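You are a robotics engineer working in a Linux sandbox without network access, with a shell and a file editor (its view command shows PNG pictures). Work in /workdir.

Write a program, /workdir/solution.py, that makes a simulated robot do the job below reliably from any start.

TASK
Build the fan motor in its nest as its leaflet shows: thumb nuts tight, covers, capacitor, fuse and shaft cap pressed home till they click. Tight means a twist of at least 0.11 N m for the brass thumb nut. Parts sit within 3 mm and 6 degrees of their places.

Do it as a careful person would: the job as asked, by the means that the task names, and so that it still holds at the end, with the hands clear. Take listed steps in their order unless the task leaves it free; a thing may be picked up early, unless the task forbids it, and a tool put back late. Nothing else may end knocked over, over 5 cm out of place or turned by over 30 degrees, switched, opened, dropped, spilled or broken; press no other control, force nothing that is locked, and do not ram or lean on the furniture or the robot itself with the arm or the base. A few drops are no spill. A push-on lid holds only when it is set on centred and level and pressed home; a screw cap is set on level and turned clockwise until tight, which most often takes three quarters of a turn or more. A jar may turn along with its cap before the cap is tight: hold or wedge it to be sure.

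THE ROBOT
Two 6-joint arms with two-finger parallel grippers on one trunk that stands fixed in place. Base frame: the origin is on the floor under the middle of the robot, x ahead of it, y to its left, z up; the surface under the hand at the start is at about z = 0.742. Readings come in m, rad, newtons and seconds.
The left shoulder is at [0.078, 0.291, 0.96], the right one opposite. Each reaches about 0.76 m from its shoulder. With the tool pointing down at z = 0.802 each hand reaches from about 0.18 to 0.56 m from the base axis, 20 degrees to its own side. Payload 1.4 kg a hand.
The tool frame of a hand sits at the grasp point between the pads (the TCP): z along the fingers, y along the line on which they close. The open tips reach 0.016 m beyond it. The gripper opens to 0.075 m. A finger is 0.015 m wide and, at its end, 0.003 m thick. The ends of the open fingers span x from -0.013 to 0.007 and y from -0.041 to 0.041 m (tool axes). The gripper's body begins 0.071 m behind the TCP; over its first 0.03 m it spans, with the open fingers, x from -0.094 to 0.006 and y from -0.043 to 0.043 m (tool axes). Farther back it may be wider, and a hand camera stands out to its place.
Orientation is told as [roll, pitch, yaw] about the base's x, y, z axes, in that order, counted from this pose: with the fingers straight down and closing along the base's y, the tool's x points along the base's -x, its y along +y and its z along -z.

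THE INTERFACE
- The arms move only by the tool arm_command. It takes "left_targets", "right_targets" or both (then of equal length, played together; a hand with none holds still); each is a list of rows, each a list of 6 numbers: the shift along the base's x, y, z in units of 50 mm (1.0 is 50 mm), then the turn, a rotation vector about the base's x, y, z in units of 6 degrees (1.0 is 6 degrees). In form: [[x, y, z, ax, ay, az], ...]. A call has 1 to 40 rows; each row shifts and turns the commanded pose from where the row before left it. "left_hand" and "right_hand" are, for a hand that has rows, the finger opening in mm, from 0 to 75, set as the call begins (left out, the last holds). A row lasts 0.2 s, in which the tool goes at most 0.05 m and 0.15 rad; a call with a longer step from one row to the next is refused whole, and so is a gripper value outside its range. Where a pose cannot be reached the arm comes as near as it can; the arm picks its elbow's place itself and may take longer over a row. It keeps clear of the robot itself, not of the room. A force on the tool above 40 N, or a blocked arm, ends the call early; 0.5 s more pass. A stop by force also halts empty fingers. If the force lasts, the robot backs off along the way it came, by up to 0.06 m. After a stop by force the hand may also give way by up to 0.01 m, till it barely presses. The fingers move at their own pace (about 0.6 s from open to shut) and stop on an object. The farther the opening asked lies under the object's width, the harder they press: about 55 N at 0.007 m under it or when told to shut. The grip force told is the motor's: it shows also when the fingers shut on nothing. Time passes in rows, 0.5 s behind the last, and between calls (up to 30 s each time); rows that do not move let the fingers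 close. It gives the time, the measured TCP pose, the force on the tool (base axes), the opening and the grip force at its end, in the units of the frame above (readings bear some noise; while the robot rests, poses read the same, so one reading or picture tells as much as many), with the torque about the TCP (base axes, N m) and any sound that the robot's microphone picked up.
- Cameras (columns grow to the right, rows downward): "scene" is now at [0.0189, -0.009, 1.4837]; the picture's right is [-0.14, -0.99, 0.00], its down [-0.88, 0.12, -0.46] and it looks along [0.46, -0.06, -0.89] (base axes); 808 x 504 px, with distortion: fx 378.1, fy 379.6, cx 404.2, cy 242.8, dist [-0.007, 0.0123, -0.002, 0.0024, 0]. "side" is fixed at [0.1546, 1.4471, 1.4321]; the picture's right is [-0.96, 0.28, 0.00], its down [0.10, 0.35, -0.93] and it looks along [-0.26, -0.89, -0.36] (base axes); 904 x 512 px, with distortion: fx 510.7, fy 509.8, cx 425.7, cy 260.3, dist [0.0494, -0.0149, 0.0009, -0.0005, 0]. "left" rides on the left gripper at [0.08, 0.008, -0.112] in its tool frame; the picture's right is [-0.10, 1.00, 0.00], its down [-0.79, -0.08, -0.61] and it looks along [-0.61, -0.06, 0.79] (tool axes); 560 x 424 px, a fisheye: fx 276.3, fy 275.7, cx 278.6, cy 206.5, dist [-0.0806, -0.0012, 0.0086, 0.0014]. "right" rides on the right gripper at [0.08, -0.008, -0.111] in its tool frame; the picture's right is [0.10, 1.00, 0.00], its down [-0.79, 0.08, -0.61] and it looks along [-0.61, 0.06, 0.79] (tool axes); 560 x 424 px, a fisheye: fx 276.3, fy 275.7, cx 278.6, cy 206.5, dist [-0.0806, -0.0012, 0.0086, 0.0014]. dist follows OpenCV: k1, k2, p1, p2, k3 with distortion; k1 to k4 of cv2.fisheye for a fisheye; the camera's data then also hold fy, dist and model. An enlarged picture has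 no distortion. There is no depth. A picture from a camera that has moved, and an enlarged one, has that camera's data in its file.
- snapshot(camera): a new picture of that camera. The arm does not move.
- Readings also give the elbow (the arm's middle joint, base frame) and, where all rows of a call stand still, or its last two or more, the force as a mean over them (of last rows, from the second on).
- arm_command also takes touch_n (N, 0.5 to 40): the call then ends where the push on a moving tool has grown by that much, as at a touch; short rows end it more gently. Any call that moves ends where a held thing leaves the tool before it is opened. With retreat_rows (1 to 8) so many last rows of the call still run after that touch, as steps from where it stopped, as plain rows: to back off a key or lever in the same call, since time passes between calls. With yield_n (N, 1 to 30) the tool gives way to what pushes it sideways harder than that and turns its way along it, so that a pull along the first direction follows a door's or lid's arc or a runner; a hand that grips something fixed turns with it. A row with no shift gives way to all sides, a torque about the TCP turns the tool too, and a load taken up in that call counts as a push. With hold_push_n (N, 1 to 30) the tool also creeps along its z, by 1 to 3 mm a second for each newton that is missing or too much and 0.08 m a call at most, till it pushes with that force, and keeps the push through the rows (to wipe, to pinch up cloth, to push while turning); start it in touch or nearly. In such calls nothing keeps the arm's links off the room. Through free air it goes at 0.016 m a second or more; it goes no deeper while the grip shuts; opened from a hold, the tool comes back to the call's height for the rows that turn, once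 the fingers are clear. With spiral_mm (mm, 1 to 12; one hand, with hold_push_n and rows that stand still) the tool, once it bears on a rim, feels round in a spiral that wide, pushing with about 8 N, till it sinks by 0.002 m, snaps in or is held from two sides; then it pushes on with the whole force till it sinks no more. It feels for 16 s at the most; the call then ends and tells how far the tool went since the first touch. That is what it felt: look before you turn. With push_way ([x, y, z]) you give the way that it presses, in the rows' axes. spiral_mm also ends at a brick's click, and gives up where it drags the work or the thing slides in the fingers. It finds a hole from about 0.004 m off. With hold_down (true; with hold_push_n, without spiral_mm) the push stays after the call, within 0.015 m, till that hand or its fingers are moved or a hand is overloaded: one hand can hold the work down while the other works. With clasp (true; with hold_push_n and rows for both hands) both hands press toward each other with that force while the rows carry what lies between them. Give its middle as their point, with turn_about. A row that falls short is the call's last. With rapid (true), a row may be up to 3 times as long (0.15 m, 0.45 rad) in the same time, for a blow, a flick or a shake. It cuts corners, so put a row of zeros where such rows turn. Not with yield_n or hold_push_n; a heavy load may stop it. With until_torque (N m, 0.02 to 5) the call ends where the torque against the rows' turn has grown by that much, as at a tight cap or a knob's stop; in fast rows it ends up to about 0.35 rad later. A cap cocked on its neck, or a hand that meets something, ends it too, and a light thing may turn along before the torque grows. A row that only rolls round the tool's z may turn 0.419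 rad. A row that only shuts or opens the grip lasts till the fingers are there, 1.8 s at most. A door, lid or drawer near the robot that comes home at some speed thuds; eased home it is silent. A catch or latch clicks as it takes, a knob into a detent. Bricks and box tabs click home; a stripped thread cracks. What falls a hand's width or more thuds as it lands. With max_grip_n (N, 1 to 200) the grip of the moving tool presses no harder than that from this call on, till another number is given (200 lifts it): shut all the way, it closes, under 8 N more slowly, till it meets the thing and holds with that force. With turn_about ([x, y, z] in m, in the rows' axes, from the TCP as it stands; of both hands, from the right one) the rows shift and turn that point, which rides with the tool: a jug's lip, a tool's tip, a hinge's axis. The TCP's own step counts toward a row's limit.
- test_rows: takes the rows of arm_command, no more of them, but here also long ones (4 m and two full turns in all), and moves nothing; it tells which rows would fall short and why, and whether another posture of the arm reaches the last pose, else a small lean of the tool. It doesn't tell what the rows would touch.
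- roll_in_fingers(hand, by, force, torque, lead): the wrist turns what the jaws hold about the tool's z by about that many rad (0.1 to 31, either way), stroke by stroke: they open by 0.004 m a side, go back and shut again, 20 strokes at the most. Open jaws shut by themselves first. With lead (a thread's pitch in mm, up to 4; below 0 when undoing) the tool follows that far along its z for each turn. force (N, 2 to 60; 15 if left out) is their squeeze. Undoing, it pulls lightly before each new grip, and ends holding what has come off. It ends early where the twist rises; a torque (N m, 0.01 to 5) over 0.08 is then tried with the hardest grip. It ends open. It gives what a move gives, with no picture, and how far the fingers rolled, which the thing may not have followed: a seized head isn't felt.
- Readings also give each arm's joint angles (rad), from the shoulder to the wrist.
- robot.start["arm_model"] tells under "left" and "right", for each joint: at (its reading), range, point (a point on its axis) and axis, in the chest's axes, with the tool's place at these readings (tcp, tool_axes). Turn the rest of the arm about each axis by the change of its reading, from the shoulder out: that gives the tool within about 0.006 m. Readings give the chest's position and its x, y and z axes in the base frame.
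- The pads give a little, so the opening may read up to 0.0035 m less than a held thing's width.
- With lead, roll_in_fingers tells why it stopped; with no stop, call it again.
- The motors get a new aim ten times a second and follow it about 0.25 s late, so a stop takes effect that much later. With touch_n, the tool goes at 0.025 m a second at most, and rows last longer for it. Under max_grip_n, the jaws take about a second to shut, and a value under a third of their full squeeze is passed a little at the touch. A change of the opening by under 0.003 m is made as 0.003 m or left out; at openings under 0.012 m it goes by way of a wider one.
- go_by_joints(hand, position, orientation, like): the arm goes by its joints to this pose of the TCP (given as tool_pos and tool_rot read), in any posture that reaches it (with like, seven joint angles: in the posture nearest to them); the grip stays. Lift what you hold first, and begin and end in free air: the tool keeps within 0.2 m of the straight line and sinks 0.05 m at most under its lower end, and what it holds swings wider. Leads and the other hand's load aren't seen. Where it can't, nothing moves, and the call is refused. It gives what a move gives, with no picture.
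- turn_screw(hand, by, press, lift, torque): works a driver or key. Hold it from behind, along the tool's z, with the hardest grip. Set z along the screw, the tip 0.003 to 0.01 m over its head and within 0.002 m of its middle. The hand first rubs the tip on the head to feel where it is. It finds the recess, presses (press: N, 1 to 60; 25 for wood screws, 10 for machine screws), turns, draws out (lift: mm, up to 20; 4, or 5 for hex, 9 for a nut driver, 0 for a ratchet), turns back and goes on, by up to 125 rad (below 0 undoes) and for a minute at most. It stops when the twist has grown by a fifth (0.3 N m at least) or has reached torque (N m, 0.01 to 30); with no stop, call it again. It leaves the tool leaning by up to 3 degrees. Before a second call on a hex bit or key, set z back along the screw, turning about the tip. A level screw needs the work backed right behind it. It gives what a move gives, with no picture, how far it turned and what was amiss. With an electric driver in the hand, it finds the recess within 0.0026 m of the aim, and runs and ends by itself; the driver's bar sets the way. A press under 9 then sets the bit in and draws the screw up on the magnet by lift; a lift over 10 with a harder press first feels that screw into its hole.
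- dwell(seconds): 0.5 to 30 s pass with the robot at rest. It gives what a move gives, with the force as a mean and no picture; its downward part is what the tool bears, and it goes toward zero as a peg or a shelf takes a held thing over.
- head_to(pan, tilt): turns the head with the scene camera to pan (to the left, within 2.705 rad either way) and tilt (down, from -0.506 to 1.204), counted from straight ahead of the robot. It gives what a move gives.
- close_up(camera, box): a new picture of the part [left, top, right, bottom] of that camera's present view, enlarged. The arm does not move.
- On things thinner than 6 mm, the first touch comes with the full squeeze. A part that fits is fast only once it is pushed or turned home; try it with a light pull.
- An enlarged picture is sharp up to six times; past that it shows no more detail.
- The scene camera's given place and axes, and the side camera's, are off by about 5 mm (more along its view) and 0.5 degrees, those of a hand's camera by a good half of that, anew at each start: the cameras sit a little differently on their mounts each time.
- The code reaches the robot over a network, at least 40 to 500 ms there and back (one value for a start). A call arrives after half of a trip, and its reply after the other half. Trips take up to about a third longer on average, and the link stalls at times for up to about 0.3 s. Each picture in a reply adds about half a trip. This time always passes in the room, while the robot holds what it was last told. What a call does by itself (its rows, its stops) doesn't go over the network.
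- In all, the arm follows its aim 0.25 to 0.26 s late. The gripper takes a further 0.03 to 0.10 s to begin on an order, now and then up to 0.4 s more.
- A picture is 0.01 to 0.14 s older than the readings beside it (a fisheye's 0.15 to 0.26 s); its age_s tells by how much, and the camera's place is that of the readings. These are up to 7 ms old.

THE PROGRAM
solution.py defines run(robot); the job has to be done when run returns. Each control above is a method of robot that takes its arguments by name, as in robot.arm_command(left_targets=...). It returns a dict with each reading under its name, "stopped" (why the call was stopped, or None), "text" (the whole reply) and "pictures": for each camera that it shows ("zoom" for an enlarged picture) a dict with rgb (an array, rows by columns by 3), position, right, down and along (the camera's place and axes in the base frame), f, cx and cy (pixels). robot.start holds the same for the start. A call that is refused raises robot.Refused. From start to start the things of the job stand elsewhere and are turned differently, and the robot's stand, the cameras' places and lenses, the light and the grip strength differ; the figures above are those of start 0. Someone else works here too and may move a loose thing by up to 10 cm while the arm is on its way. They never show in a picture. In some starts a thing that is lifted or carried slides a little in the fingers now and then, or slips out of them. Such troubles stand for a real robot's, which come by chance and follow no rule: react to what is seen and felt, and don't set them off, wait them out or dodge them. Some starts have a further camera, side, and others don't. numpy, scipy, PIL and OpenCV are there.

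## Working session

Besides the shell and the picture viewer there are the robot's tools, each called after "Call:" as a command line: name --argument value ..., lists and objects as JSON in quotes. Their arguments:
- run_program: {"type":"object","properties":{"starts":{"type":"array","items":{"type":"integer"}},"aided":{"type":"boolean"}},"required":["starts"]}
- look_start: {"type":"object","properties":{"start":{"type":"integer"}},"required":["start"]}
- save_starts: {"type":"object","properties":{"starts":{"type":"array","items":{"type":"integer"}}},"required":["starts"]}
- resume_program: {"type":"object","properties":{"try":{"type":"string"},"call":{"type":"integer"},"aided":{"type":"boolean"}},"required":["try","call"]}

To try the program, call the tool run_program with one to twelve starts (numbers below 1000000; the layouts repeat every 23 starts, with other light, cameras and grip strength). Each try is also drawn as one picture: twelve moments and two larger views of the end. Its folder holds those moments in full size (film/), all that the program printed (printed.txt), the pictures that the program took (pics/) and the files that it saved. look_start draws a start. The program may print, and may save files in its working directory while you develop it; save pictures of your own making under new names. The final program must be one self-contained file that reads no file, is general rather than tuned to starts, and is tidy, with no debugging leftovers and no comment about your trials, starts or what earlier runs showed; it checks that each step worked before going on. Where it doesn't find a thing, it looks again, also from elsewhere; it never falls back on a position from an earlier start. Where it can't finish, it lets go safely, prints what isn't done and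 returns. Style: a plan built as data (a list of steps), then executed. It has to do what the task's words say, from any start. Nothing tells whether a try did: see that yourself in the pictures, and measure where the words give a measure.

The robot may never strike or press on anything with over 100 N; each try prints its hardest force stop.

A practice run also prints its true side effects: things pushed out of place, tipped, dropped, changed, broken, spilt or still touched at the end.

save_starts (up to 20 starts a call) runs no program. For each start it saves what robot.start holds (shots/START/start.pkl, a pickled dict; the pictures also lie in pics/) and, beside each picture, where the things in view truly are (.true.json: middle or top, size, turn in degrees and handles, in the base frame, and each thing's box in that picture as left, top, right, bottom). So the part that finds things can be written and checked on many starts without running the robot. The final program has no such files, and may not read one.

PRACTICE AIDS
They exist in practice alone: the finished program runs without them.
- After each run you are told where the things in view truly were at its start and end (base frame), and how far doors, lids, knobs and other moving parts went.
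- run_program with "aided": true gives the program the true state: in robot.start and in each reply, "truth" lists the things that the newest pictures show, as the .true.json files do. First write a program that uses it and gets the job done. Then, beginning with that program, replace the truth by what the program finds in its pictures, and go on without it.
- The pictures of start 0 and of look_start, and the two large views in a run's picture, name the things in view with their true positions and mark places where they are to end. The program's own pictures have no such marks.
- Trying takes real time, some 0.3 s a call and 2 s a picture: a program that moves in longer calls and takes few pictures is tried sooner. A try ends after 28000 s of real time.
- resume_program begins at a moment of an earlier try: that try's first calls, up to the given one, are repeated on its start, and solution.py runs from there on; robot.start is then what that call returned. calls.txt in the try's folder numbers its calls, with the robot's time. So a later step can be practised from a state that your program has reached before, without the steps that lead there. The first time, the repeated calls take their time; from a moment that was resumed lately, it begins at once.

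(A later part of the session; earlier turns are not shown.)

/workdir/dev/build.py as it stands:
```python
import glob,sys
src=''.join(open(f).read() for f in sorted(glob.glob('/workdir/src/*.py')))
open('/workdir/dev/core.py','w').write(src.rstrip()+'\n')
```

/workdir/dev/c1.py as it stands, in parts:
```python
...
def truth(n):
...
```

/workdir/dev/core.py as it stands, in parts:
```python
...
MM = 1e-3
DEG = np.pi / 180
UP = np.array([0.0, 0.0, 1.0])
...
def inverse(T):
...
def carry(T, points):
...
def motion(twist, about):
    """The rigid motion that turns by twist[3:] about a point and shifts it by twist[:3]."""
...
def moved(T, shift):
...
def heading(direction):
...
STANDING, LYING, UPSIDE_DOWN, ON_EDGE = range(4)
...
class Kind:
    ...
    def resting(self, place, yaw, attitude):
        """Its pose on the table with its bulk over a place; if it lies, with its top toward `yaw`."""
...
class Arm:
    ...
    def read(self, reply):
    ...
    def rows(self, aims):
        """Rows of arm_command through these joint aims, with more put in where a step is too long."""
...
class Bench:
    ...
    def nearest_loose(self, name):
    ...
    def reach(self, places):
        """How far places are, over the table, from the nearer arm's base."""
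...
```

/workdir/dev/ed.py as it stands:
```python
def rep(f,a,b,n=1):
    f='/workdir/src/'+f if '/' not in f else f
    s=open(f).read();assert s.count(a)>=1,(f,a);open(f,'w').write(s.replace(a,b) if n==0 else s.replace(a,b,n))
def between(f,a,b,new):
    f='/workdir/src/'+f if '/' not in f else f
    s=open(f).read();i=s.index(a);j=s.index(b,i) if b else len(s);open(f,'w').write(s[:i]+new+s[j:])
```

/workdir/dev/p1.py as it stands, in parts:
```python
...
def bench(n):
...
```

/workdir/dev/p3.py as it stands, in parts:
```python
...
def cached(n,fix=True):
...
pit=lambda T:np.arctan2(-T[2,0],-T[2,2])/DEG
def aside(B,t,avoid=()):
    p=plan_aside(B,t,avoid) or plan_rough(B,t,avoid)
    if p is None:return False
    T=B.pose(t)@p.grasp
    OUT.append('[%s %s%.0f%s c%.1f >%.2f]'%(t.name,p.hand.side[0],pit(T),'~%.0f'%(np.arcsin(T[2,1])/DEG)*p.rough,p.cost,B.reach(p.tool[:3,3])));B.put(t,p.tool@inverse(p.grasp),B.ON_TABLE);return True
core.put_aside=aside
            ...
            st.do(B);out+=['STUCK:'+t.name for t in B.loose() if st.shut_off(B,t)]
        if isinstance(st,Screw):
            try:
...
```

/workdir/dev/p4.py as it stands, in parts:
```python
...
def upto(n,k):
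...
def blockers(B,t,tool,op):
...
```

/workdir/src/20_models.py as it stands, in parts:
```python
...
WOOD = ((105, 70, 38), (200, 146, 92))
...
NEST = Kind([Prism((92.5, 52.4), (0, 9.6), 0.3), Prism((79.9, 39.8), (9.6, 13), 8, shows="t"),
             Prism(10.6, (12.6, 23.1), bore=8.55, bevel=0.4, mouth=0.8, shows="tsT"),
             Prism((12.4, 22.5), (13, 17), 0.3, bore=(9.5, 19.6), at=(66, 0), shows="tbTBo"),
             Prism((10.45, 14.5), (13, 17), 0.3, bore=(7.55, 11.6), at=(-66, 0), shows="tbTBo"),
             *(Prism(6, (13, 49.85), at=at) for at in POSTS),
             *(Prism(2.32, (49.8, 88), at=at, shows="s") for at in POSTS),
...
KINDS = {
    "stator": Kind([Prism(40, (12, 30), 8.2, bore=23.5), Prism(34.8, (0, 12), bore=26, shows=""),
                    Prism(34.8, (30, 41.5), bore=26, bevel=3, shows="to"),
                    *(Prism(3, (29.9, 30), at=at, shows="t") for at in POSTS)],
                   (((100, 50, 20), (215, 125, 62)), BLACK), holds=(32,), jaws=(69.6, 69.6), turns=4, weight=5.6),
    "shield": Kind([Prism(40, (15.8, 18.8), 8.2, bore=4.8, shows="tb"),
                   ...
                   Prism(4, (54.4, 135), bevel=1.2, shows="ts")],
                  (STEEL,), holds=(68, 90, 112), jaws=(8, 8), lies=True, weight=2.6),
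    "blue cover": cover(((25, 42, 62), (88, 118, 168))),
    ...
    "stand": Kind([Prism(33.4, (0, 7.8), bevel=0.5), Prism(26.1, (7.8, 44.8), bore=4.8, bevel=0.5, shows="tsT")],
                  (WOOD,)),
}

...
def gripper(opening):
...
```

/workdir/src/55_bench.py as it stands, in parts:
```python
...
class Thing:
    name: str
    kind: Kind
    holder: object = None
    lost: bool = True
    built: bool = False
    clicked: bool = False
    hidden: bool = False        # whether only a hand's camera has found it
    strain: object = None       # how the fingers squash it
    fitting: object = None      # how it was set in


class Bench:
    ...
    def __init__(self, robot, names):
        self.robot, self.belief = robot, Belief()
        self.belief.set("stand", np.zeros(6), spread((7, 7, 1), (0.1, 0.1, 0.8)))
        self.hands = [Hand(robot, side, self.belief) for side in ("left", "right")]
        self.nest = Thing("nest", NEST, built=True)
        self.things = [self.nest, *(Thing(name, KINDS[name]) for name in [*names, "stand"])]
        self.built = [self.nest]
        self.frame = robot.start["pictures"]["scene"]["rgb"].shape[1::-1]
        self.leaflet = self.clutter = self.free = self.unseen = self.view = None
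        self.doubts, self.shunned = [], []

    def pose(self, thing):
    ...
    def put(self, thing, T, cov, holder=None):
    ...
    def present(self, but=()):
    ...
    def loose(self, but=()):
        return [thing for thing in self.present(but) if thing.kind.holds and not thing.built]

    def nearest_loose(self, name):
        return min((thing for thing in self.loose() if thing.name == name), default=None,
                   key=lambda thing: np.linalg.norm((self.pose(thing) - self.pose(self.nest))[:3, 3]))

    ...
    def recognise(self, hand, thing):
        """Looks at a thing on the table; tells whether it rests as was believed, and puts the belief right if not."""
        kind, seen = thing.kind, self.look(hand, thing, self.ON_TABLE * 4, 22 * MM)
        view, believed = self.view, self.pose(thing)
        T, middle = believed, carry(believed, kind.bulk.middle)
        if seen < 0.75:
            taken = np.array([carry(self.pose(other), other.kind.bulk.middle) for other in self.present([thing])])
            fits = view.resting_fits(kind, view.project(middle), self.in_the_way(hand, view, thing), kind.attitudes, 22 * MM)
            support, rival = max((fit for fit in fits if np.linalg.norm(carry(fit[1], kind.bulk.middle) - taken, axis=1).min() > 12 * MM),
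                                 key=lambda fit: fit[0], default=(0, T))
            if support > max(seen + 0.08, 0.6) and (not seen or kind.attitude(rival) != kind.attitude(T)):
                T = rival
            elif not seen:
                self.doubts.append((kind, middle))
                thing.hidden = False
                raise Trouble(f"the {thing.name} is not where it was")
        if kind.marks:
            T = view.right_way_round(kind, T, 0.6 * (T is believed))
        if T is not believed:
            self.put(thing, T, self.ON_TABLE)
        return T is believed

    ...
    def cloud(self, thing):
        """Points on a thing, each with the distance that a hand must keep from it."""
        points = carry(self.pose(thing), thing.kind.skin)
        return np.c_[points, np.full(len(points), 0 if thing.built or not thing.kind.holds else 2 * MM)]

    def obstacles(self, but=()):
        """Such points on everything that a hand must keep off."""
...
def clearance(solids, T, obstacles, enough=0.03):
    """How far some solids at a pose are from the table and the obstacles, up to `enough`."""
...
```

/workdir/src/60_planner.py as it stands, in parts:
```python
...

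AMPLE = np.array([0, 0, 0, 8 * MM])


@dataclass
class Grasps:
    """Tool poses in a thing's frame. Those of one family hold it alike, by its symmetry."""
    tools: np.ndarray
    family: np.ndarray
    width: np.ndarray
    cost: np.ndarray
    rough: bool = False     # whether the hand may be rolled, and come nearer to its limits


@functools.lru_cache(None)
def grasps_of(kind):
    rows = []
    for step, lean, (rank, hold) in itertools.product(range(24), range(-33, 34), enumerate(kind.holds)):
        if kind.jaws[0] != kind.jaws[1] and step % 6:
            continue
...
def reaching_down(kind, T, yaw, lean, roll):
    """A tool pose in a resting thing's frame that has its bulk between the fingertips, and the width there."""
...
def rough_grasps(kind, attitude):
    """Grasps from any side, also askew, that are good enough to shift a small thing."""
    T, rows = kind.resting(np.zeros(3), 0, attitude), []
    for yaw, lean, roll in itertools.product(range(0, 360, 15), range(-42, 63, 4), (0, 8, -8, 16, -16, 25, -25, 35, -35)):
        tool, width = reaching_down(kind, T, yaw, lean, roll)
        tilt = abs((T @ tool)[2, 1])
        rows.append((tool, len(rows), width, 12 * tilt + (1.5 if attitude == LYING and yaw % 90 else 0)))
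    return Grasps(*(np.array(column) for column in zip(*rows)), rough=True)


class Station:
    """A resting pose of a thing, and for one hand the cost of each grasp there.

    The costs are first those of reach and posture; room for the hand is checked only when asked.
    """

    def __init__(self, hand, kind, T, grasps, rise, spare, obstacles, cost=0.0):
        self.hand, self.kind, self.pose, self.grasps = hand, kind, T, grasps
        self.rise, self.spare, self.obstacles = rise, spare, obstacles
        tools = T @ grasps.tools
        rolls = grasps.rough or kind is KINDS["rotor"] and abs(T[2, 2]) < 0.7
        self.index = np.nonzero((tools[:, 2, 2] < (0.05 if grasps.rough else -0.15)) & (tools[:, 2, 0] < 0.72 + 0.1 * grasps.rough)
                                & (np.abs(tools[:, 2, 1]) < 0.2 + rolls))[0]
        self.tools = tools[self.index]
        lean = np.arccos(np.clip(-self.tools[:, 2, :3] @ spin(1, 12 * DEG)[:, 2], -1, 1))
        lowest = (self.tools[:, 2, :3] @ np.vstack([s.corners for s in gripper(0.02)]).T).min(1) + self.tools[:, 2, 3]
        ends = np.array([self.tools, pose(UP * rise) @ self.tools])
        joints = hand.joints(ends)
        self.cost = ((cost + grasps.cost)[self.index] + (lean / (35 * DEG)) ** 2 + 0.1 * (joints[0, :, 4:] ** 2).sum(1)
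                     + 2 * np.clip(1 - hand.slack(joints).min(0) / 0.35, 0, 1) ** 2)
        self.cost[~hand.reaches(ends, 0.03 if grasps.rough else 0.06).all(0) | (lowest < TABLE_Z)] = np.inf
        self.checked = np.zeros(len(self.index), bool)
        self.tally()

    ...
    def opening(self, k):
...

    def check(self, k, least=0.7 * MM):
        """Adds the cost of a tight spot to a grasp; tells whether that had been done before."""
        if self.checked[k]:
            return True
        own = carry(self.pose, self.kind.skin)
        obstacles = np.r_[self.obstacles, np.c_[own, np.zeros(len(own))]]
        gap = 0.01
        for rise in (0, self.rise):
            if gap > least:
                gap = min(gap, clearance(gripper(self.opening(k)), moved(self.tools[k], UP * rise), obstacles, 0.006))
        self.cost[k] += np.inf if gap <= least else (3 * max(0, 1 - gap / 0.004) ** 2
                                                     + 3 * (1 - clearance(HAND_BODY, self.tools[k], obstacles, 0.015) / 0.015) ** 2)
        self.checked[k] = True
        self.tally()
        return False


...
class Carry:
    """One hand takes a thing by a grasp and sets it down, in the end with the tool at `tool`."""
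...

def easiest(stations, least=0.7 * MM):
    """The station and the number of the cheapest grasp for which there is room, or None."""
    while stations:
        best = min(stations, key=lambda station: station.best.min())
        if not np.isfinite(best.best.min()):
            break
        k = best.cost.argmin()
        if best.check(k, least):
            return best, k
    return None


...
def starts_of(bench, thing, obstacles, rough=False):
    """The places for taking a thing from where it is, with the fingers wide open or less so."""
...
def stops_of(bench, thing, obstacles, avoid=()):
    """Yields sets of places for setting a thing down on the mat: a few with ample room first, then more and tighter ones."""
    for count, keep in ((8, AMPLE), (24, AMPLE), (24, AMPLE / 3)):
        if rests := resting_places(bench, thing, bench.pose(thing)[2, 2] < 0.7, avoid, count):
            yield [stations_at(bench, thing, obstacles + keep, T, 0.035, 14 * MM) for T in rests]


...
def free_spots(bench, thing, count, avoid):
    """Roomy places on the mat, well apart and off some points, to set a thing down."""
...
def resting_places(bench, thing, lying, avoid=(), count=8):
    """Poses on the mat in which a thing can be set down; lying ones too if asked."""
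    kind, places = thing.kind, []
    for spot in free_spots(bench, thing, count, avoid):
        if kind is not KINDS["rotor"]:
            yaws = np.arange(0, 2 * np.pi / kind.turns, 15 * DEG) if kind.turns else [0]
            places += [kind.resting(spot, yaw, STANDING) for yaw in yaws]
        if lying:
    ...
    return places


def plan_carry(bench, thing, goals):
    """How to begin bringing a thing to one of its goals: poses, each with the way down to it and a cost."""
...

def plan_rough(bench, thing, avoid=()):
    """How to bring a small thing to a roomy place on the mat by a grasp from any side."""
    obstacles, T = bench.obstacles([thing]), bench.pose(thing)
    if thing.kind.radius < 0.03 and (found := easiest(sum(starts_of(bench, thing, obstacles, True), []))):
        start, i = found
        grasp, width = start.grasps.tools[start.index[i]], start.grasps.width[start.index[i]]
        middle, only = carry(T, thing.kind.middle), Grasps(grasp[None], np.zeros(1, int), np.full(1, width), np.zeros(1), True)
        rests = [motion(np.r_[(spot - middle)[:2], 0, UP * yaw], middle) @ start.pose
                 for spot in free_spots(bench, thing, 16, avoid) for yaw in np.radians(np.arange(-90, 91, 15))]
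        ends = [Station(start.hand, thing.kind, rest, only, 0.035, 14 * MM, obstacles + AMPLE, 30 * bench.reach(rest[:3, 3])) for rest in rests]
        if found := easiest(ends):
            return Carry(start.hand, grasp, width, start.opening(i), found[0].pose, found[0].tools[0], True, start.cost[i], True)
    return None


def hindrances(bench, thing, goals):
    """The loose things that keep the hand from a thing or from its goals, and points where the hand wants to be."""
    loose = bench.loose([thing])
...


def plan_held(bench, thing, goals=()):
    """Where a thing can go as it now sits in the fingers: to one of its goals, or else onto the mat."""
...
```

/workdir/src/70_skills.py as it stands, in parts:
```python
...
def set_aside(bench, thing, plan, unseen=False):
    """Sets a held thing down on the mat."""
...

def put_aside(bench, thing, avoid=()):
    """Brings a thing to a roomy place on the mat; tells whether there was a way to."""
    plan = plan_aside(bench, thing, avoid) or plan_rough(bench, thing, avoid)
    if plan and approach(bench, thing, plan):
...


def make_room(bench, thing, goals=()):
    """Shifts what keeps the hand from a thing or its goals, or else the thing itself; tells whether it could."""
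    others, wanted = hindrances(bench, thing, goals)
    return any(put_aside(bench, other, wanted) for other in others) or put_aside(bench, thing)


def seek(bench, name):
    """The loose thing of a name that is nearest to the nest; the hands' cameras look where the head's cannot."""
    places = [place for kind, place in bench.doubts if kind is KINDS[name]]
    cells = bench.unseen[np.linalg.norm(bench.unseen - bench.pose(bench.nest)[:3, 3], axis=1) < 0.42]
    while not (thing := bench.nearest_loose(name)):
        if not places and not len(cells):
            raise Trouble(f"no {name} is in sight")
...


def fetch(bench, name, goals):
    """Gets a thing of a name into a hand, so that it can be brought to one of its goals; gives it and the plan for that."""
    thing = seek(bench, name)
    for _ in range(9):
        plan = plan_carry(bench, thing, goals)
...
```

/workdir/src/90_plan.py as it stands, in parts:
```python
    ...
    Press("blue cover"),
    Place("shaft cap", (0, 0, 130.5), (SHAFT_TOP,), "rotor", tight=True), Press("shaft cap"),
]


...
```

```bash
cd /workdir && cat > /tmp/e1.py <<'E'
import sys;sys.path.insert(0,'dev')
from ed import *
rep('20_models.py','''                  (WOOD,)),
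}''','''                  (WOOD,), holds=(28, 35), jaws=(52.2, 52.2), turns=1, weight=0.7),
}''')
rep('55_bench.py','''    fitting: object = None      # how it was set in
''','''    fitting: object = None      # how it was set in
    home: object = None         # where it was first taken from
''')
rep('55_bench.py','''        self.nest = Thing("nest", NEST, built=True)
        self.things = [self.nest, *(Thing(name, KINDS[name]) for name in [*names, "stand"])]''','''        self.nest, self.stand = Thing("nest", NEST, built=True), Thing("stand", KINDS["stand"])
        self.things = [self.nest, *(Thing(name, KINDS[name]) for name in names), self.stand]''')
rep('55_bench.py','''        return [thing for thing in self.present(but) if thing.kind.holds and not thing.built]''','''        return [thing for thing in self.present([*but, self.stand]) if not thing.built]''')
rep('55_bench.py','''0 if thing.built or not thing.kind.holds else 2 * MM)''','''0 if thing.built else 2 * MM)''')
rep('60_planner.py','''        rolls = grasps.rough or kind is KINDS["rotor"] and abs(T[2, 2]) < 0.7
        self.index = np.nonzero((tools[:, 2, 2] < (0.05 if grasps.rough else -0.15)) & (tools[:, 2, 0] < 0.72 + 0.1 * grasps.rough)''','''        rolls = grasps.rough or kind is KINDS["rotor"] and abs(T[2, 2]) < 0.7
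        flattest = 0.05 if grasps.rough or kind is KINDS["rotor"] else -0.15
        self.index = np.nonzero((tools[:, 2, 2] < flattest) & (tools[:, 2, 0] < 0.72 + 0.1 * grasps.rough)''')
rep('60_planner.py','''            yaws = np.arange(0, 2 * np.pi / kind.turns, 15 * DEG) if kind.turns else [0]''','''            yaws = np.arange(0, 2 * np.pi / kind.turns, 15 * DEG) if kind.turns > 1 else [heading(bench.pose(thing)[:3, 0])]''')
between('60_planner.py','def hindrances(','def plan_held(','''def hindrances(bench, thing, places, movable):
    """Those of some things that keep the hand from a thing's places, and points where the hand wants to be."""
    hemmed, alone = (easiest(sum(places(bench.obstacles(but)), [])) for but in ([thing], [thing, *movable]))
    if hemmed or not alone:
        return [], ()
    station, k = alone
    solids, tool = gripper(station.opening(k)), station.tools[k]
    return ([one for one in movable if clearance(solids, tool, bench.cloud(one), 0.01) < 2 * MM],
            np.vstack([carry(tool, solid.corners) for solid in solids]))


''')
between('70_skills.py','def make_room(','def seek(','''def make_room(bench, thing, goals=()):
    """Shifts what keeps the hand from a thing or its goals, or the thing itself, or at last the stand; tells whether it could."""
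    def shifted(movable, places, **how):
        others, wanted = hindrances(bench, thing, functools.partial(places, bench, thing, **how), movable)
        return any(put_aside(bench, other, wanted) for other in others)

    parts, everything = bench.loose([thing]), [one for one in bench.present([thing]) if not one.built]
    return (shifted(parts, starts_of) or shifted(parts, ends_of, goals=goals) or put_aside(bench, thing)
            or shifted(everything, starts_of) or shifted(everything, starts_of, rough=True))


''')
rep('70_skills.py','''    thing.hidden = False
    if not (min''','''    thing.hidden, thing.home = False, bench.pose(thing)[:3, 3] if thing.home is None else thing.home
    if not (min''')
rep('70_skills.py','''def fetch(bench, name, goals):
    """Gets a thing of a name into a hand, so that it can be brought to one of its goals; gives it and the plan for that."""
    thing = seek(bench, name)
''','''def fetch(bench, name, goals):
    """Gets a thing of a name into a hand, so that it can be brought to one of its goals; gives it and the plan for that."""
    thing = seek(bench, name)
''')
rep('55_bench.py','''        return min((thing for thing in self.loose() if thing.name == name), default=None,''','''        return min((thing for thing in self.present() if thing.name == name and not thing.built), default=None,''')
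rep('90_plan.py','''@dataclass
class Press:''','''@dataclass
class PutBack:
    """Return the wooden stand, unturned, if it had to make way."""

    def __str__(self):
        return "put the stand back"

    def do(self, bench):
        home = bench.stand.home
        if home is not None and np.linalg.norm((T := bench.pose(seek(bench, "stand")))[:3, 3] - home) > 15 * MM:
            set_aside(bench, *fetch(bench, "stand", [(pose(home, T[:3, :3]), 0.035, 0)]))


@dataclass
class Press:''')
rep('90_plan.py','''Press("shaft cap"),
]''','''Press("shaft cap"),
    PutBack(),
]''')
E
python /tmp/e1.py && python dev/build.py && cd dev && cat > /tmp/e2.py <<'E'
s=open('p3.py').read()
s=s.replace("""B.put(t,p.tool@inverse(p.grasp),B.ON_TABLE);return True""","""t.home=B.pose(t)[:3,3] if t.home is None else t.home;B.put(t,p.tool@inverse(p.grasp),B.ON_TABLE);return True""")
s=s.replace("""        if isinstance(st,Screw):""","""        if isinstance(st,PutBack) and B.stand.home is not None:
            p=plan_carry(B,B.stand,[(pose(B.stand.home,B.pose(B.stand)[:3,:3]),.035,0)]);out.append('back:%s'%(p and (p.final,round(p.cost,1)),))
        if isinstance(st,Screw):""")
open('p3.py','w').write(s)
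E
python /tmp/e2.py; grep -n '"stand"' ../src/*.py | head; (python p3.py 2 14 17 > /tmp/o1 2>&1 & python p3.py 12 16 19 > /tmp/o2 2>&1; wait; cat /tmp/o1 /tmp/o2); python -c "
from p3 import *
print([round(x['centre'][2],3) for n in range(20) for x in truth(n) if NM.get(x['name'],x['name'])=='rotor'])"
```

```text
../src/20_models.py:132:    "stand": Kind([Prism(33.4, (0, 7.8), bevel=0.5), Prism(26.1, (7.8, 44.8), bore=4.8, bevel=0.5, shows="tsT")],
../src/50_hand.py:21:        self.errors = ["stand", self.offsets, self.wander, self.play, self.mount]
../src/50_hand.py:34:        return motion(self.belief["stand"], self.CENTRE) @ self.tool((self.q if q is None else q) + self.error())
../src/50_hand.py:40:        return self.solve(inverse(motion(self.belief["stand"], self.CENTRE)) @ tools, max(least_bend, 0.1)) - error
../src/55_bench.py:28:        self.belief.set("stand", np.zeros(6), spread((7, 7, 1), (0.1, 0.1, 0.8)))
../src/55_bench.py:30:        self.nest, self.stand = Thing("nest", NEST, built=True), Thing("stand", KINDS["stand"])
../src/90_plan.py:100:        if home is not None and np.linalg.norm((T := bench.pose(seek(bench, "stand")))[:3, 3] - home) > 15 * MM:
../src/90_plan.py:101:            set_aside(bench, *fetch(bench, "stand", [(pose(home, T[:3, :3]), 0.035, 0)]))
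2 STUCK:shaft cap l30/64 shaft:NONE@[ 0.79 -0.17] 16s
14 [bush l12 c2.5 >0.42] [bush l12 c2.5 >0.42] [bush l12 c2.5 >0.42] [bush l12 c2.5 >0.42] [bush l12 c2.5 >0.42] [bush l12 c2.5 >0.42] [bush l12 c2.5 >0.42] [bush l12 c2.5 >0.42] STUCK:rotor STUCK:shaft cap rotor:NONE@[ 0.75 -0.08] [stand r40 c3.8 >0.39] shaft:NONE@[0.72 0.02] back:(np.True_, np.float64(3.8)) 37s
17 [bush l12 c2.5 >0.49] [bush l12 c2.5 >0.49] [bush l12 c2.5 >0.49] [bush l12 c2.5 >0.49] [bush l12 c2.5 >0.49] [bush l12 c2.5 >0.49] [bush l12 c2.5 >0.49] [bush l12 c2.5 >0.49] STUCK:nut STUCK:shaft cap r26/60 [bush l12 c2.5 >0.40] [bush l12 c2.5 >0.40] [bush l12 c2.5 >0.40] [bush l12 c2.5 >0.40] [bush l12 c2.5 >0.40] [bush l12 c2.5 >0.40] nut:LOOP [shaft cap r42~0 c2.7 >0.39] 23s
12 bush:l28>28,r16>16 STUCK:nut l19/64 nut:NONE@[ 0.79 -0.16] 11s
16 STUCK:shaft cap l30/64 shaft:NONE@[ 0.77 -0.16] 12s
19 [fuse l50~-0 c1.9 >0.30] fuse:r22>22,l-38>52,l28>28 l49/24 14s
[0.809, 0.809, 0.809, 0.809, 0.765, 0.809, 0.764, 0.764, 0.809, 0.809, 0.809, 0.764, 0.809, 0.809, 0.764, 0.809, 0.809, 0.809, 0.809, 0.809]
```

```bash
cd /workdir && cat > /tmp/e1.py <<'E'
import sys;sys.path.insert(0,'dev')
from ed import *
rep('60_planner.py','''    return ([one for one in movable if clearance(solids, tool, bench.cloud(one), 0.01) < 2 * MM],''','''    return ([one for one in movable if any(clearance(solids, moved(tool, UP * rise), bench.cloud(one), 0.01) <= SNUG for rise in (0, station.rise))],''')
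rep('60_planner.py','least=0.7 * MM):\n        """Adds','least=SNUG):\n        """Adds')
rep('60_planner.py','def easiest(stations, least=0.7 * MM):','def easiest(stations, least=SNUG):')
rep('60_planner.py','AMPLE = np.array([0, 0, 0, 8 * MM])','SNUG = 0.7 * MM\nAMPLE = np.array([0, 0, 0, 8 * MM])')
E
python /tmp/e1.py && python dev/build.py && cd dev && cat > p12.py <<'E'
from p4 import *
for n,nm in((16,'shaft cap'),(2,'shaft cap'),(14,'shaft cap'),(17,'nut'),(12,'nut')):
    B=cached(n);t=max((t for t in B.loose() if t.name==nm),key=lambda t:B.reach(B.pose(t)[:3,3]))
    for S in starts_of(B,t,B.obstacles([t]),True)[1]:
        c=Counter()
        for j in np.nonzero(np.isfinite(S.cost))[0]:
            T=S.tools[j];c['+'.join(blockers(B,t,T,S.opening(j))) or ('ok' if (S.check(j),np.isfinite(S.cost[j]))[1] else 'self')]+=1
        print(n,nm,S.hand.side[0],c.most_common(5))
E
python p12.py; sed -n 1,133p ../src/50_hand.py
```

```text
16 shaft cap l []
16 shaft cap r [('stand', 5), ('ok', 2), ('nut+stand', 1)]
2 shaft cap l []
2 shaft cap r [('ok', 1), ('shield+stand', 1)]
14 shaft cap l [('nest*', 24), ('nest*+blue cover', 1), ('table+nest*', 1)]
14 shaft cap r [('nest*', 6), ('table+nest*', 2), ('stand', 1), ('nest*+stand', 1)]
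17 nut l []
17 nut r [('shield+stand', 12), ('stand', 7), ('shield', 2), ('spacer+stand', 1), ('nest*+stand', 1)]
12 nut l []
12 nut r []


# ---------------------------------------------------------------- a hand: an arm with its errors and its camera

class Hand(Arm):
    """Moves and looks in the table's true frame, by what is believed of the arm's errors."""

    FRICTION = np.array([6, 14, -10, 10, 10, 10]) * 1e-3
    DRAG = np.array([4.5, 12, 8, 8, 7, 6]) * 1e-3
    SHAKE = np.array([1.5, 1.5, -1.3, -1.3, 1.1, 1.1, -0.9, -0.9, 0.7, 0.7, -0.5, -0.5, 0, 0, 0])
    PLAY = np.array([2, 2.5, 2.5, 2, 1.2, 1]) * 1e-3
    WANDER = np.array([3, 6, 8, 6, 4, 4]) * 1e-3
    CENTRE = np.array([0.5, 0, TABLE_Z])

    def __init__(self, robot, side, belief):
        super().__init__(robot, side)
        self.belief = belief
        first = robot.start["pictures"][side]
        self.lens = {key: first[key] for key in ("f", "cx", "cy", "dist")}
        self.offsets, self.wander, self.play, self.mount = ((side, n) for n in ("offsets", "wander", "play", "mount"))
        self.errors = ["stand", self.offsets, self.wander, self.play, self.mount]
        belief.set(self.offsets, np.zeros(6), np.diag(np.array([0.025, 0.025, 0.04, 0.06, 0.04, 0.05]) ** 2))
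        belief.set(self.wander, np.zeros(6), np.diag(self.WANDER ** 2))
        belief.set(self.play, np.zeros(6), np.diag(self.PLAY ** 2))
        belief.set(self.mount, inverse(self.reading) @ camera_of(first), spread(3, 0.4))
        self.trim, self.burden = np.zeros(6), None
        self.calibrated = False

    def error(self):
        return self.belief[self.offsets] + self.belief[self.wander] + self.belief[self.play]

    def true(self, q=None):
        """The tool's true pose at these joint readings, or now."""
        return motion(self.belief["stand"], self.CENTRE) @ self.tool((self.q if q is None else q) + self.error())

    def joints(self, tools):
        """The joint readings at which the tool truly has these poses."""
        error = self.error()
        least_bend = np.arctan2(0.245, 0.06) + self.LOW[2] + error[2]
        return self.solve(inverse(motion(self.belief["stand"], self.CENTRE)) @ tools, max(least_bend, 0.1)) - error

    def reaches(self, tools, margin=0.06):
        q = self.joints(tools)
        return (self.slack(q) > margin) & (q[..., 2] + self.error()[2] > self.LOW[2])

    def camera(self):
        return self.true() @ self.belief[self.mount]

    def picture(self, points, margin):
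        """An enlarged view of some points and of a margin (m) round them."""
        local = carry(inverse(self.camera()), points)
        angle = np.minimum(np.arctan2(np.linalg.norm(local[:, :2], axis=1), local[:, 2]), 1.2)
        radius = self.lens["f"] * angle * (1 + self.lens["dist"][0] * angle ** 2)
        pixels = np.array([self.lens["cx"], self.lens["cy"]]) + unit(local[:, :2]) * radius[:, None]
        pixels = np.clip(pixels, (70, 10), (490, 330))
        half = np.ptp(pixels, axis=0).max() / 2 + self.lens["f"] * margin / np.linalg.norm(local, axis=1).min()
        half = np.clip(half, 45, 165)
        middle = np.clip((pixels.min(0) + pixels.max(0)) / 2, half, (560 - half, 424 - half))
        box = np.r_[middle - half, middle + half].tolist()
        return View(self.robot.close_up(camera=self.side, box=box)["pictures"]["zoom"], self.camera(), spread((0, 0, 2), 0.7))

    def bias(self, q):
        """What the aim must differ from the joints for the arm to carry itself and its load."""
        return self.trim + (self.forcing(q, UP * self.burden[0], self.burden[1]) if self.burden else 0)

    def send(self, aims, opening=None, **options):
        """Runs through joint aims, and lets the belief forget what the move has changed."""
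        before, swing = self.q, np.ptp(np.r_[[self.q], aims], axis=0)
        stopped = self.follow(aims, opening, **options)
        travel = np.maximum(np.abs(self.q - before), swing - 2 * np.abs(self.FRICTION))
        for name, size, keep in ((self.play, self.PLAY, np.exp(-travel / 0.008)),
                                 (self.wander, self.WANDER, np.full(6, np.exp(-np.linalg.norm(self.q - before) / 1.5)))):
            self.belief.fade(name, keep, size)
        return stopped

    def move(self, path, opening=None, **options):
        return self.send([q + self.bias(q) for q in path], opening, **options)

    def line(self, goal, step, start=None):
        """Joint places along a straight way of the tool."""
        start = self.true() if start is None else start
        twist = twist_of(goal @ inverse(start), start[:3, 3])
        count = int(max(np.linalg.norm(twist[:3]) / step, np.linalg.norm(twist[3:]) / 0.1)) + 1
        return self.joints(np.array([motion(twist * (k + 1) / count, start[:3, 3]) @ start for k in range(count)]))

    def settle(self, path, opening=None, shake=SHAKE):
        """Runs a path in free air and ends with fading shakes, which take the joints through their friction."""
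        if stopped := self.move([*path, *(path[-1] + np.outer(shake, self.FRICTION))], opening):
            raise Trouble(stopped)
        miss = path[-1] - self.q
        self.trim += miss * np.clip(np.abs(miss / self.FRICTION).max() / 2, 0.3, 0.8)

    def glide(self, tool, step=4 * MM):
        """Goes slowly and straight, with a light tremor so that the joints do not trail."""
        path = self.line(tool, step)
        return self.move([*(path + 0.8 * np.outer(np.resize([1, 1, -1, -1], len(path)), self.FRICTION)), path[-1]])

    def rub(self, tool, point, force, radius, lead=()):
        """Touches down at a pose and bears on it, shaking and circling ever less, so that a held part feels about."""
        share = np.linspace(0, 1, len(self.SHAKE))
        circle = spin(2, 16 * share + self.reply["time_s"])[:, :, 0] * radius * np.interp(share, (0, 0.2, 0.85), (0, 1, 0))[:, None]
        path = self.joints(np.array([moved(tool, shift) for shift in circle]))
        self.move([*lead, *(q + self.forcing(q, -UP * force * min(1, 4 * part), point) + shake * self.FRICTION
                            for q, part, shake in zip(path, share, self.SHAKE))])

    def push(self, tool, point, forces):
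        """Aims at a pose and pushes a point of the tool straight down on top of that, a row for each force."""
        q = self.joints(tool)
        return self.move([q + self.forcing(q, -UP * force, point) for force in forces])

    def home_in(self, point, place, within):
        for _ in range(3):
            miss = place - carry(self.true(), point)
            if np.linalg.norm(miss) < within or np.linalg.norm(self.wrench[:3]) > 5:
                break
            self.nudge(point, miss)

    def nudge(self, point, shift):
        """Shifts a point of the tool a little by shoulder and wrist alone, while friction holds the rest."""
        joints = [1, 3, 4]
        rates = self.jacobian(self.q + self.error(), point)[:3, joints]
        step = np.zeros(6)
        step[joints] = np.linalg.solve(rates.T @ rates + 0.015 ** 2 * np.eye(3), rates.T @ shift)
        centre, way = self.q + self.bias(self.q), np.sign(step)
        lead = np.maximum((self.aim - centre) * way, self.DRAG)
        aim = np.where(np.abs(step) > 1e-3, centre + way * lead + step, self.aim)
        self.send([(self.aim + aim) / 2, aim])

    def grip(self, opening):
        self.send([self.aim] * 2, opening)

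    def clicked(self):
        return "snap" in self.sounds or "click" in self.sounds
```

```bash
cd /workdir && cat > /tmp/e1.py <<'E'
import sys;sys.path.insert(0,'dev')
from ed import *
between('60_planner.py','''    T, rows = kind.resting(np.zeros(3), 0, attitude), []''','''class Station:''','''    T, rows = kind.resting(np.zeros(3), 0, attitude), []
    rolls = (0, 8, -8, 16, -16, 25, -25, 35, -35)
    for yaw, lean, roll, short in (*itertools.product(range(0, 360, 15), range(-42, 63, 4), rolls, [0]),
                                   *itertools.product(range(0, 360, 6), range(46, 67, 2), rolls, [4])):
        tool, width = reaching_down(kind, T, yaw, lean, roll)
        askew = abs(np.sin(2 * yaw * DEG)) * (attitude == LYING)
        rows.append((tool @ pose(-UP * short * MM), len(rows), width, 12 * abs((T @ tool)[2, 1]) + 2 * askew + 0.6 * short))
    return Grasps(*(np.array(column) for column in zip(*rows)), rough=True)


''')
between('60_planner.py','def plan_rough(','def hindrances(','''def plan_rough(bench, thing, avoid=()):
    """How to bring a small thing to a roomy place on the mat by a grasp from any side."""
    obstacles, T = bench.obstacles([thing]), bench.pose(thing)
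    if thing.kind.radius < 0.03 and (found := easiest(sum(starts_of(bench, thing, obstacles, True), []))):
        start, i = found
        grasp, width = start.grasps.tools[start.index[i]], start.grasps.width[start.index[i]]
        middle, only = carry(T, thing.kind.middle), Grasps(grasp[None], np.zeros(1, int), np.full(1, width), np.zeros(1), True)
        for count, keep in ROOMS:
            rests = [motion(np.r_[(spot - middle)[:2], 0, UP * yaw], middle) @ start.pose
                     for spot in free_spots(bench, thing, 2 * count, avoid) for yaw in np.radians(np.arange(-120, 121, 10))]
            if found := easiest([Station(start.hand, thing.kind, rest, only, 0.035, 8 * MM, obstacles + keep, 30 * bench.reach(rest[:3, 3]))
                                 for rest in rests if bench.reach(rest[:3, 3]) < bench.reach(middle) - 0.03 or keep is AMPLE]):
                return Carry(start.hand, grasp, width, start.opening(i), found[0].pose, found[0].tools[0], True, start.cost[i], True)
    return None


''')
rep('60_planner.py','''    for count, keep in ((8, AMPLE), (24, AMPLE), (24, AMPLE / 3)):''','''    for count, keep in ROOMS:''')
rep('60_planner.py','''AMPLE = np.array([0, 0, 0, 8 * MM])''','''AMPLE = np.array([0, 0, 0, 8 * MM])
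ROOMS = (8, AMPLE), (24, AMPLE), (24, AMPLE / 3)''')
rep('60_planner.py','''                                 for rest in rests if bench.reach(rest[:3, 3]) < bench.reach(middle) - 0.03 or keep is AMPLE]):''','''                                 for rest in rests]):''')
E
python /tmp/e1.py && python dev/build.py && cd dev && (python p3.py 2 14 > /tmp/o1 2>&1 & python p3.py 17 16 12 > /tmp/o2 2>&1; wait; cat /tmp/o1 /tmp/o2); python p12.py
```

```text
2 [shaft cap r53~29 c13.4 >0.33] l30/64 16s
14 [shaft cap r56~-7 c10.4 >0.37] STUCK:rotor rotor:NONE@[ 0.75 -0.08] 19s
17 [nut r44~26 c11.7 >0.35] [shaft cap r38~-0 c2.1 >0.38] r26/60 18s
16 [shaft cap r53~29 c11.3 >0.34] l30/64 13s
12 bush:l28>28,r16>16 STUCK:nut l19/64 nut:NONE@[ 0.79 -0.16] 10s
16 shaft cap l []
16 shaft cap r [('stand', 39), ('ok', 19), ('nut', 4), ('black cover', 2), ('nut+stand', 1)]
2 shaft cap l []
2 shaft cap r [('shield+stand', 15), ('ok', 12), ('rotor+stand', 1), ('stand', 1)]
14 shaft cap l [('nest*', 207), ('nest*+nut', 6), ('nest*+blue cover', 4), ('table+nest*', 1)]
14 shaft cap r [('nest*', 68), ('stand', 6), ('nest*+nut', 6), ('ok', 6), ('nest*+stand', 3)]
17 nut l []
17 nut r [('shield+stand', 117), ('stand', 60), ('shield', 19), ('spacer+stand', 13), ('nest*+stand', 6)]
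12 nut l []
12 nut r []
```

```bash
cd /workdir && cat > /tmp/e1.py <<'E'
import sys;sys.path.insert(0,'dev')
from ed import *
rep('60_planner.py','''    if hemmed or not alone:
        return [], ()''','''    if not alone or hemmed and hemmed[0].cost[hemmed[1]] < alone[0].cost[alone[1]] + 3:
        return [], ()''')
rep('70_skills.py','''    return (shifted(parts, starts_of) or shifted(parts, ends_of, goals=goals) or put_aside(bench, thing)
            or shifted(everything, starts_of) or shifted(everything, starts_of, rough=True))''','''    return (shifted(parts, starts_of) or shifted(parts, ends_of, goals=goals) or put_aside(bench, thing, roughest=6)
            or shifted(everything, starts_of) or shifted(everything, starts_of, rough=True) or put_aside(bench, thing))''')
rep('70_skills.py','''def put_aside(bench, thing, avoid=()):''','''def put_aside(bench, thing, avoid=(), roughest=np.inf):''')
rep('70_skills.py','''plan_rough(bench, thing, avoid)''','''plan_rough(bench, thing, avoid, roughest)''')
rep('60_planner.py','''def plan_rough(bench, thing, avoid=()):''','''def plan_rough(bench, thing, avoid, most):''')
rep('60_planner.py','''    if thing.kind.radius < 0.03 and (found := easiest(sum(starts_of(bench, thing, obstacles, True), []))):
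        start, i = found
''','''    found = thing.kind.radius < 0.03 and easiest(sum(starts_of(bench, thing, obstacles, True), []))
    if found and found[0].cost[found[1]] < most:
        start, i = found
''')
s=open('dev/p3.py').read().replace('def aside(B,t,avoid=()):','def aside(B,t,avoid=(),roughest=np.inf):').replace('plan_rough(B,t,avoid)','plan_rough(B,t,avoid,roughest)');open('dev/p3.py','w').write(s)
E
python /tmp/e1.py && python dev/build.py && cd dev && (python p3.py 2 14 > /tmp/o1 2>&1 & python p3.py 17 16 > /tmp/o2 2>&1; wait; cat /tmp/o1 /tmp/o2); cat > p13.py <<'E'
from p4 import *
B=upto(14,13);t=B.nearest_loose('rotor');print(np.round(B.pose(t),3),np.round(B.leaflet,3),np.round(B.pose(B.stand)[:3,3],3))
for S in starts_of(B,t,B.obstacles([t,B.stand,*B.loose()]))[1]:
    c=Counter()
    for j in np.nonzero(np.isfinite(S.cost))[0]:
        T=S.tools[j];b='+'.join(x for x in blockers(B,t,T,S.opening(j)) if x[-1]=='*' or x in('table','leaf','clut')) or ('ok' if (S.check(j),np.isfinite(S.cost[j]))[1] else 'self');c[b]+=1
        if b in('ok','self'):print(b,np.round(T[:3,3],3),'pitch %.0f roll %.0f'%(np.degrees(np.arccos(-T[2,2])),np.degrees(np.arcsin(T[2,1]))),round(S.cost[j],1))
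    print(S.hand.side[0],c.most_common(8))
E
python p13.py
```

```text
2 [shaft cap r53~29 c13.4 >0.33] l30/64 17s
14 [shaft cap r56~-7 c10.4 >0.37] STUCK:rotor rotor:NONE@[ 0.75 -0.08] 21s
17 [shield r24 c3.0 >0.39] [stand r44 c5.8 >0.49] [shaft cap r38~-0 c2.1 >0.38] r26/60 back:(np.True_, np.float64(4.7)) 20s
16 [shaft cap r53~29 c11.3 >0.34] l30/64 13s
[[ 0.005 -0.998  0.055  0.746]
 [ 0.088  0.056  0.995 -0.08 ]
 [-0.996  0.     0.088  0.761]
 [ 0.     0.     0.     1.   ]] [[ 0.154  0.988  0.002  0.789]
 [-0.988  0.154 -0.002 -0.009]
 [-0.003 -0.001  1.     0.741]
 [ 0.     0.     0.     1.   ]] [ 0.67  -0.097  0.742]
self [0.744 0.045 0.775] pitch 74 roll -74 inf
l [('nest*', 26), ('nest*+black cover*+spacer*', 20), ('nest*+capacitor*+black cover*+spacer*', 14), ('nest*+capacitor*', 4), ('nest*+capacitor*+black cover*', 3), ('nest*+black cover*+felt ring*', 3), ('table+nest*+black cover*+spacer*', 2), ('table+nest*+capacitor*+black cover*+spacer*', 1)]
self [ 0.743 -0.016  0.771] pitch 69 roll -60 inf
self [ 0.743 -0.017  0.77 ] pitch 70 roll -60 inf
self [ 0.744 -0.018  0.77 ] pitch 72 roll -60 inf
r [('nest*', 7), ('self', 3), ('table+nest*', 1)]
```

```bash
cd /workdir && sed -i 's/holds=(68, 90, 112), jaws=(8, 8)/holds=(68, 90, 112, 14), jaws=(8, 8)/' src/20_models.py && python dev/build.py && cd dev && (python p3.py 14 4 > /tmp/o1 2>&1 & python p3.py 6 7 11 > /tmp/o2 2>&1; wait; cat /tmp/o1 /tmp/o2);python p13.py | tail -12
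```

```text
14 [stand r40 c3.8 >0.37] [shaft cap r56~-7 c10.4 >0.37] rotor:r41>34R,l-26>64 back:(np.True_, np.float64(3.8)) 23s
4 [shaft cap r22 c4.8 >0.36] rotor:r-29>60R 19s
6 rotor:l38>38,l-34>56 22s
7 [nut l33~21 c9.4 >0.37] [shaft cap l30 c4.8 >0.42] rotor:l30>30R,r-30>60R l22/64 22s
11 bush:l24>24,l16>16 rotor:r-9>76R 20s
self [ 0.739 -0.067  0.767] pitch 66 roll -60 inf
ok [ 0.74  -0.068  0.766] pitch 67 roll -60 7.4
self [ 0.743 -0.016  0.771] pitch 69 roll -60 inf
ok [ 0.74  -0.07   0.766] pitch 69 roll -60 7.2
self [ 0.743 -0.017  0.77 ] pitch 70 roll -60 inf
ok [ 0.74  -0.071  0.766] pitch 70 roll -60 8.3
self [ 0.744 -0.018  0.77 ] pitch 72 roll -60 inf
ok [ 0.741 -0.069  0.768] pitch 56 roll -45 6.3
ok [ 0.741 -0.07   0.768] pitch 58 roll -45 5.1
ok [ 0.742 -0.071  0.767] pitch 60 roll -45 5.1
ok [ 0.742 -0.072  0.767] pitch 62 roll -45 5.5
r [('ok', 10), ('nest*', 9), ('self', 9), ('table+nest*', 1), ('table', 1)]
```

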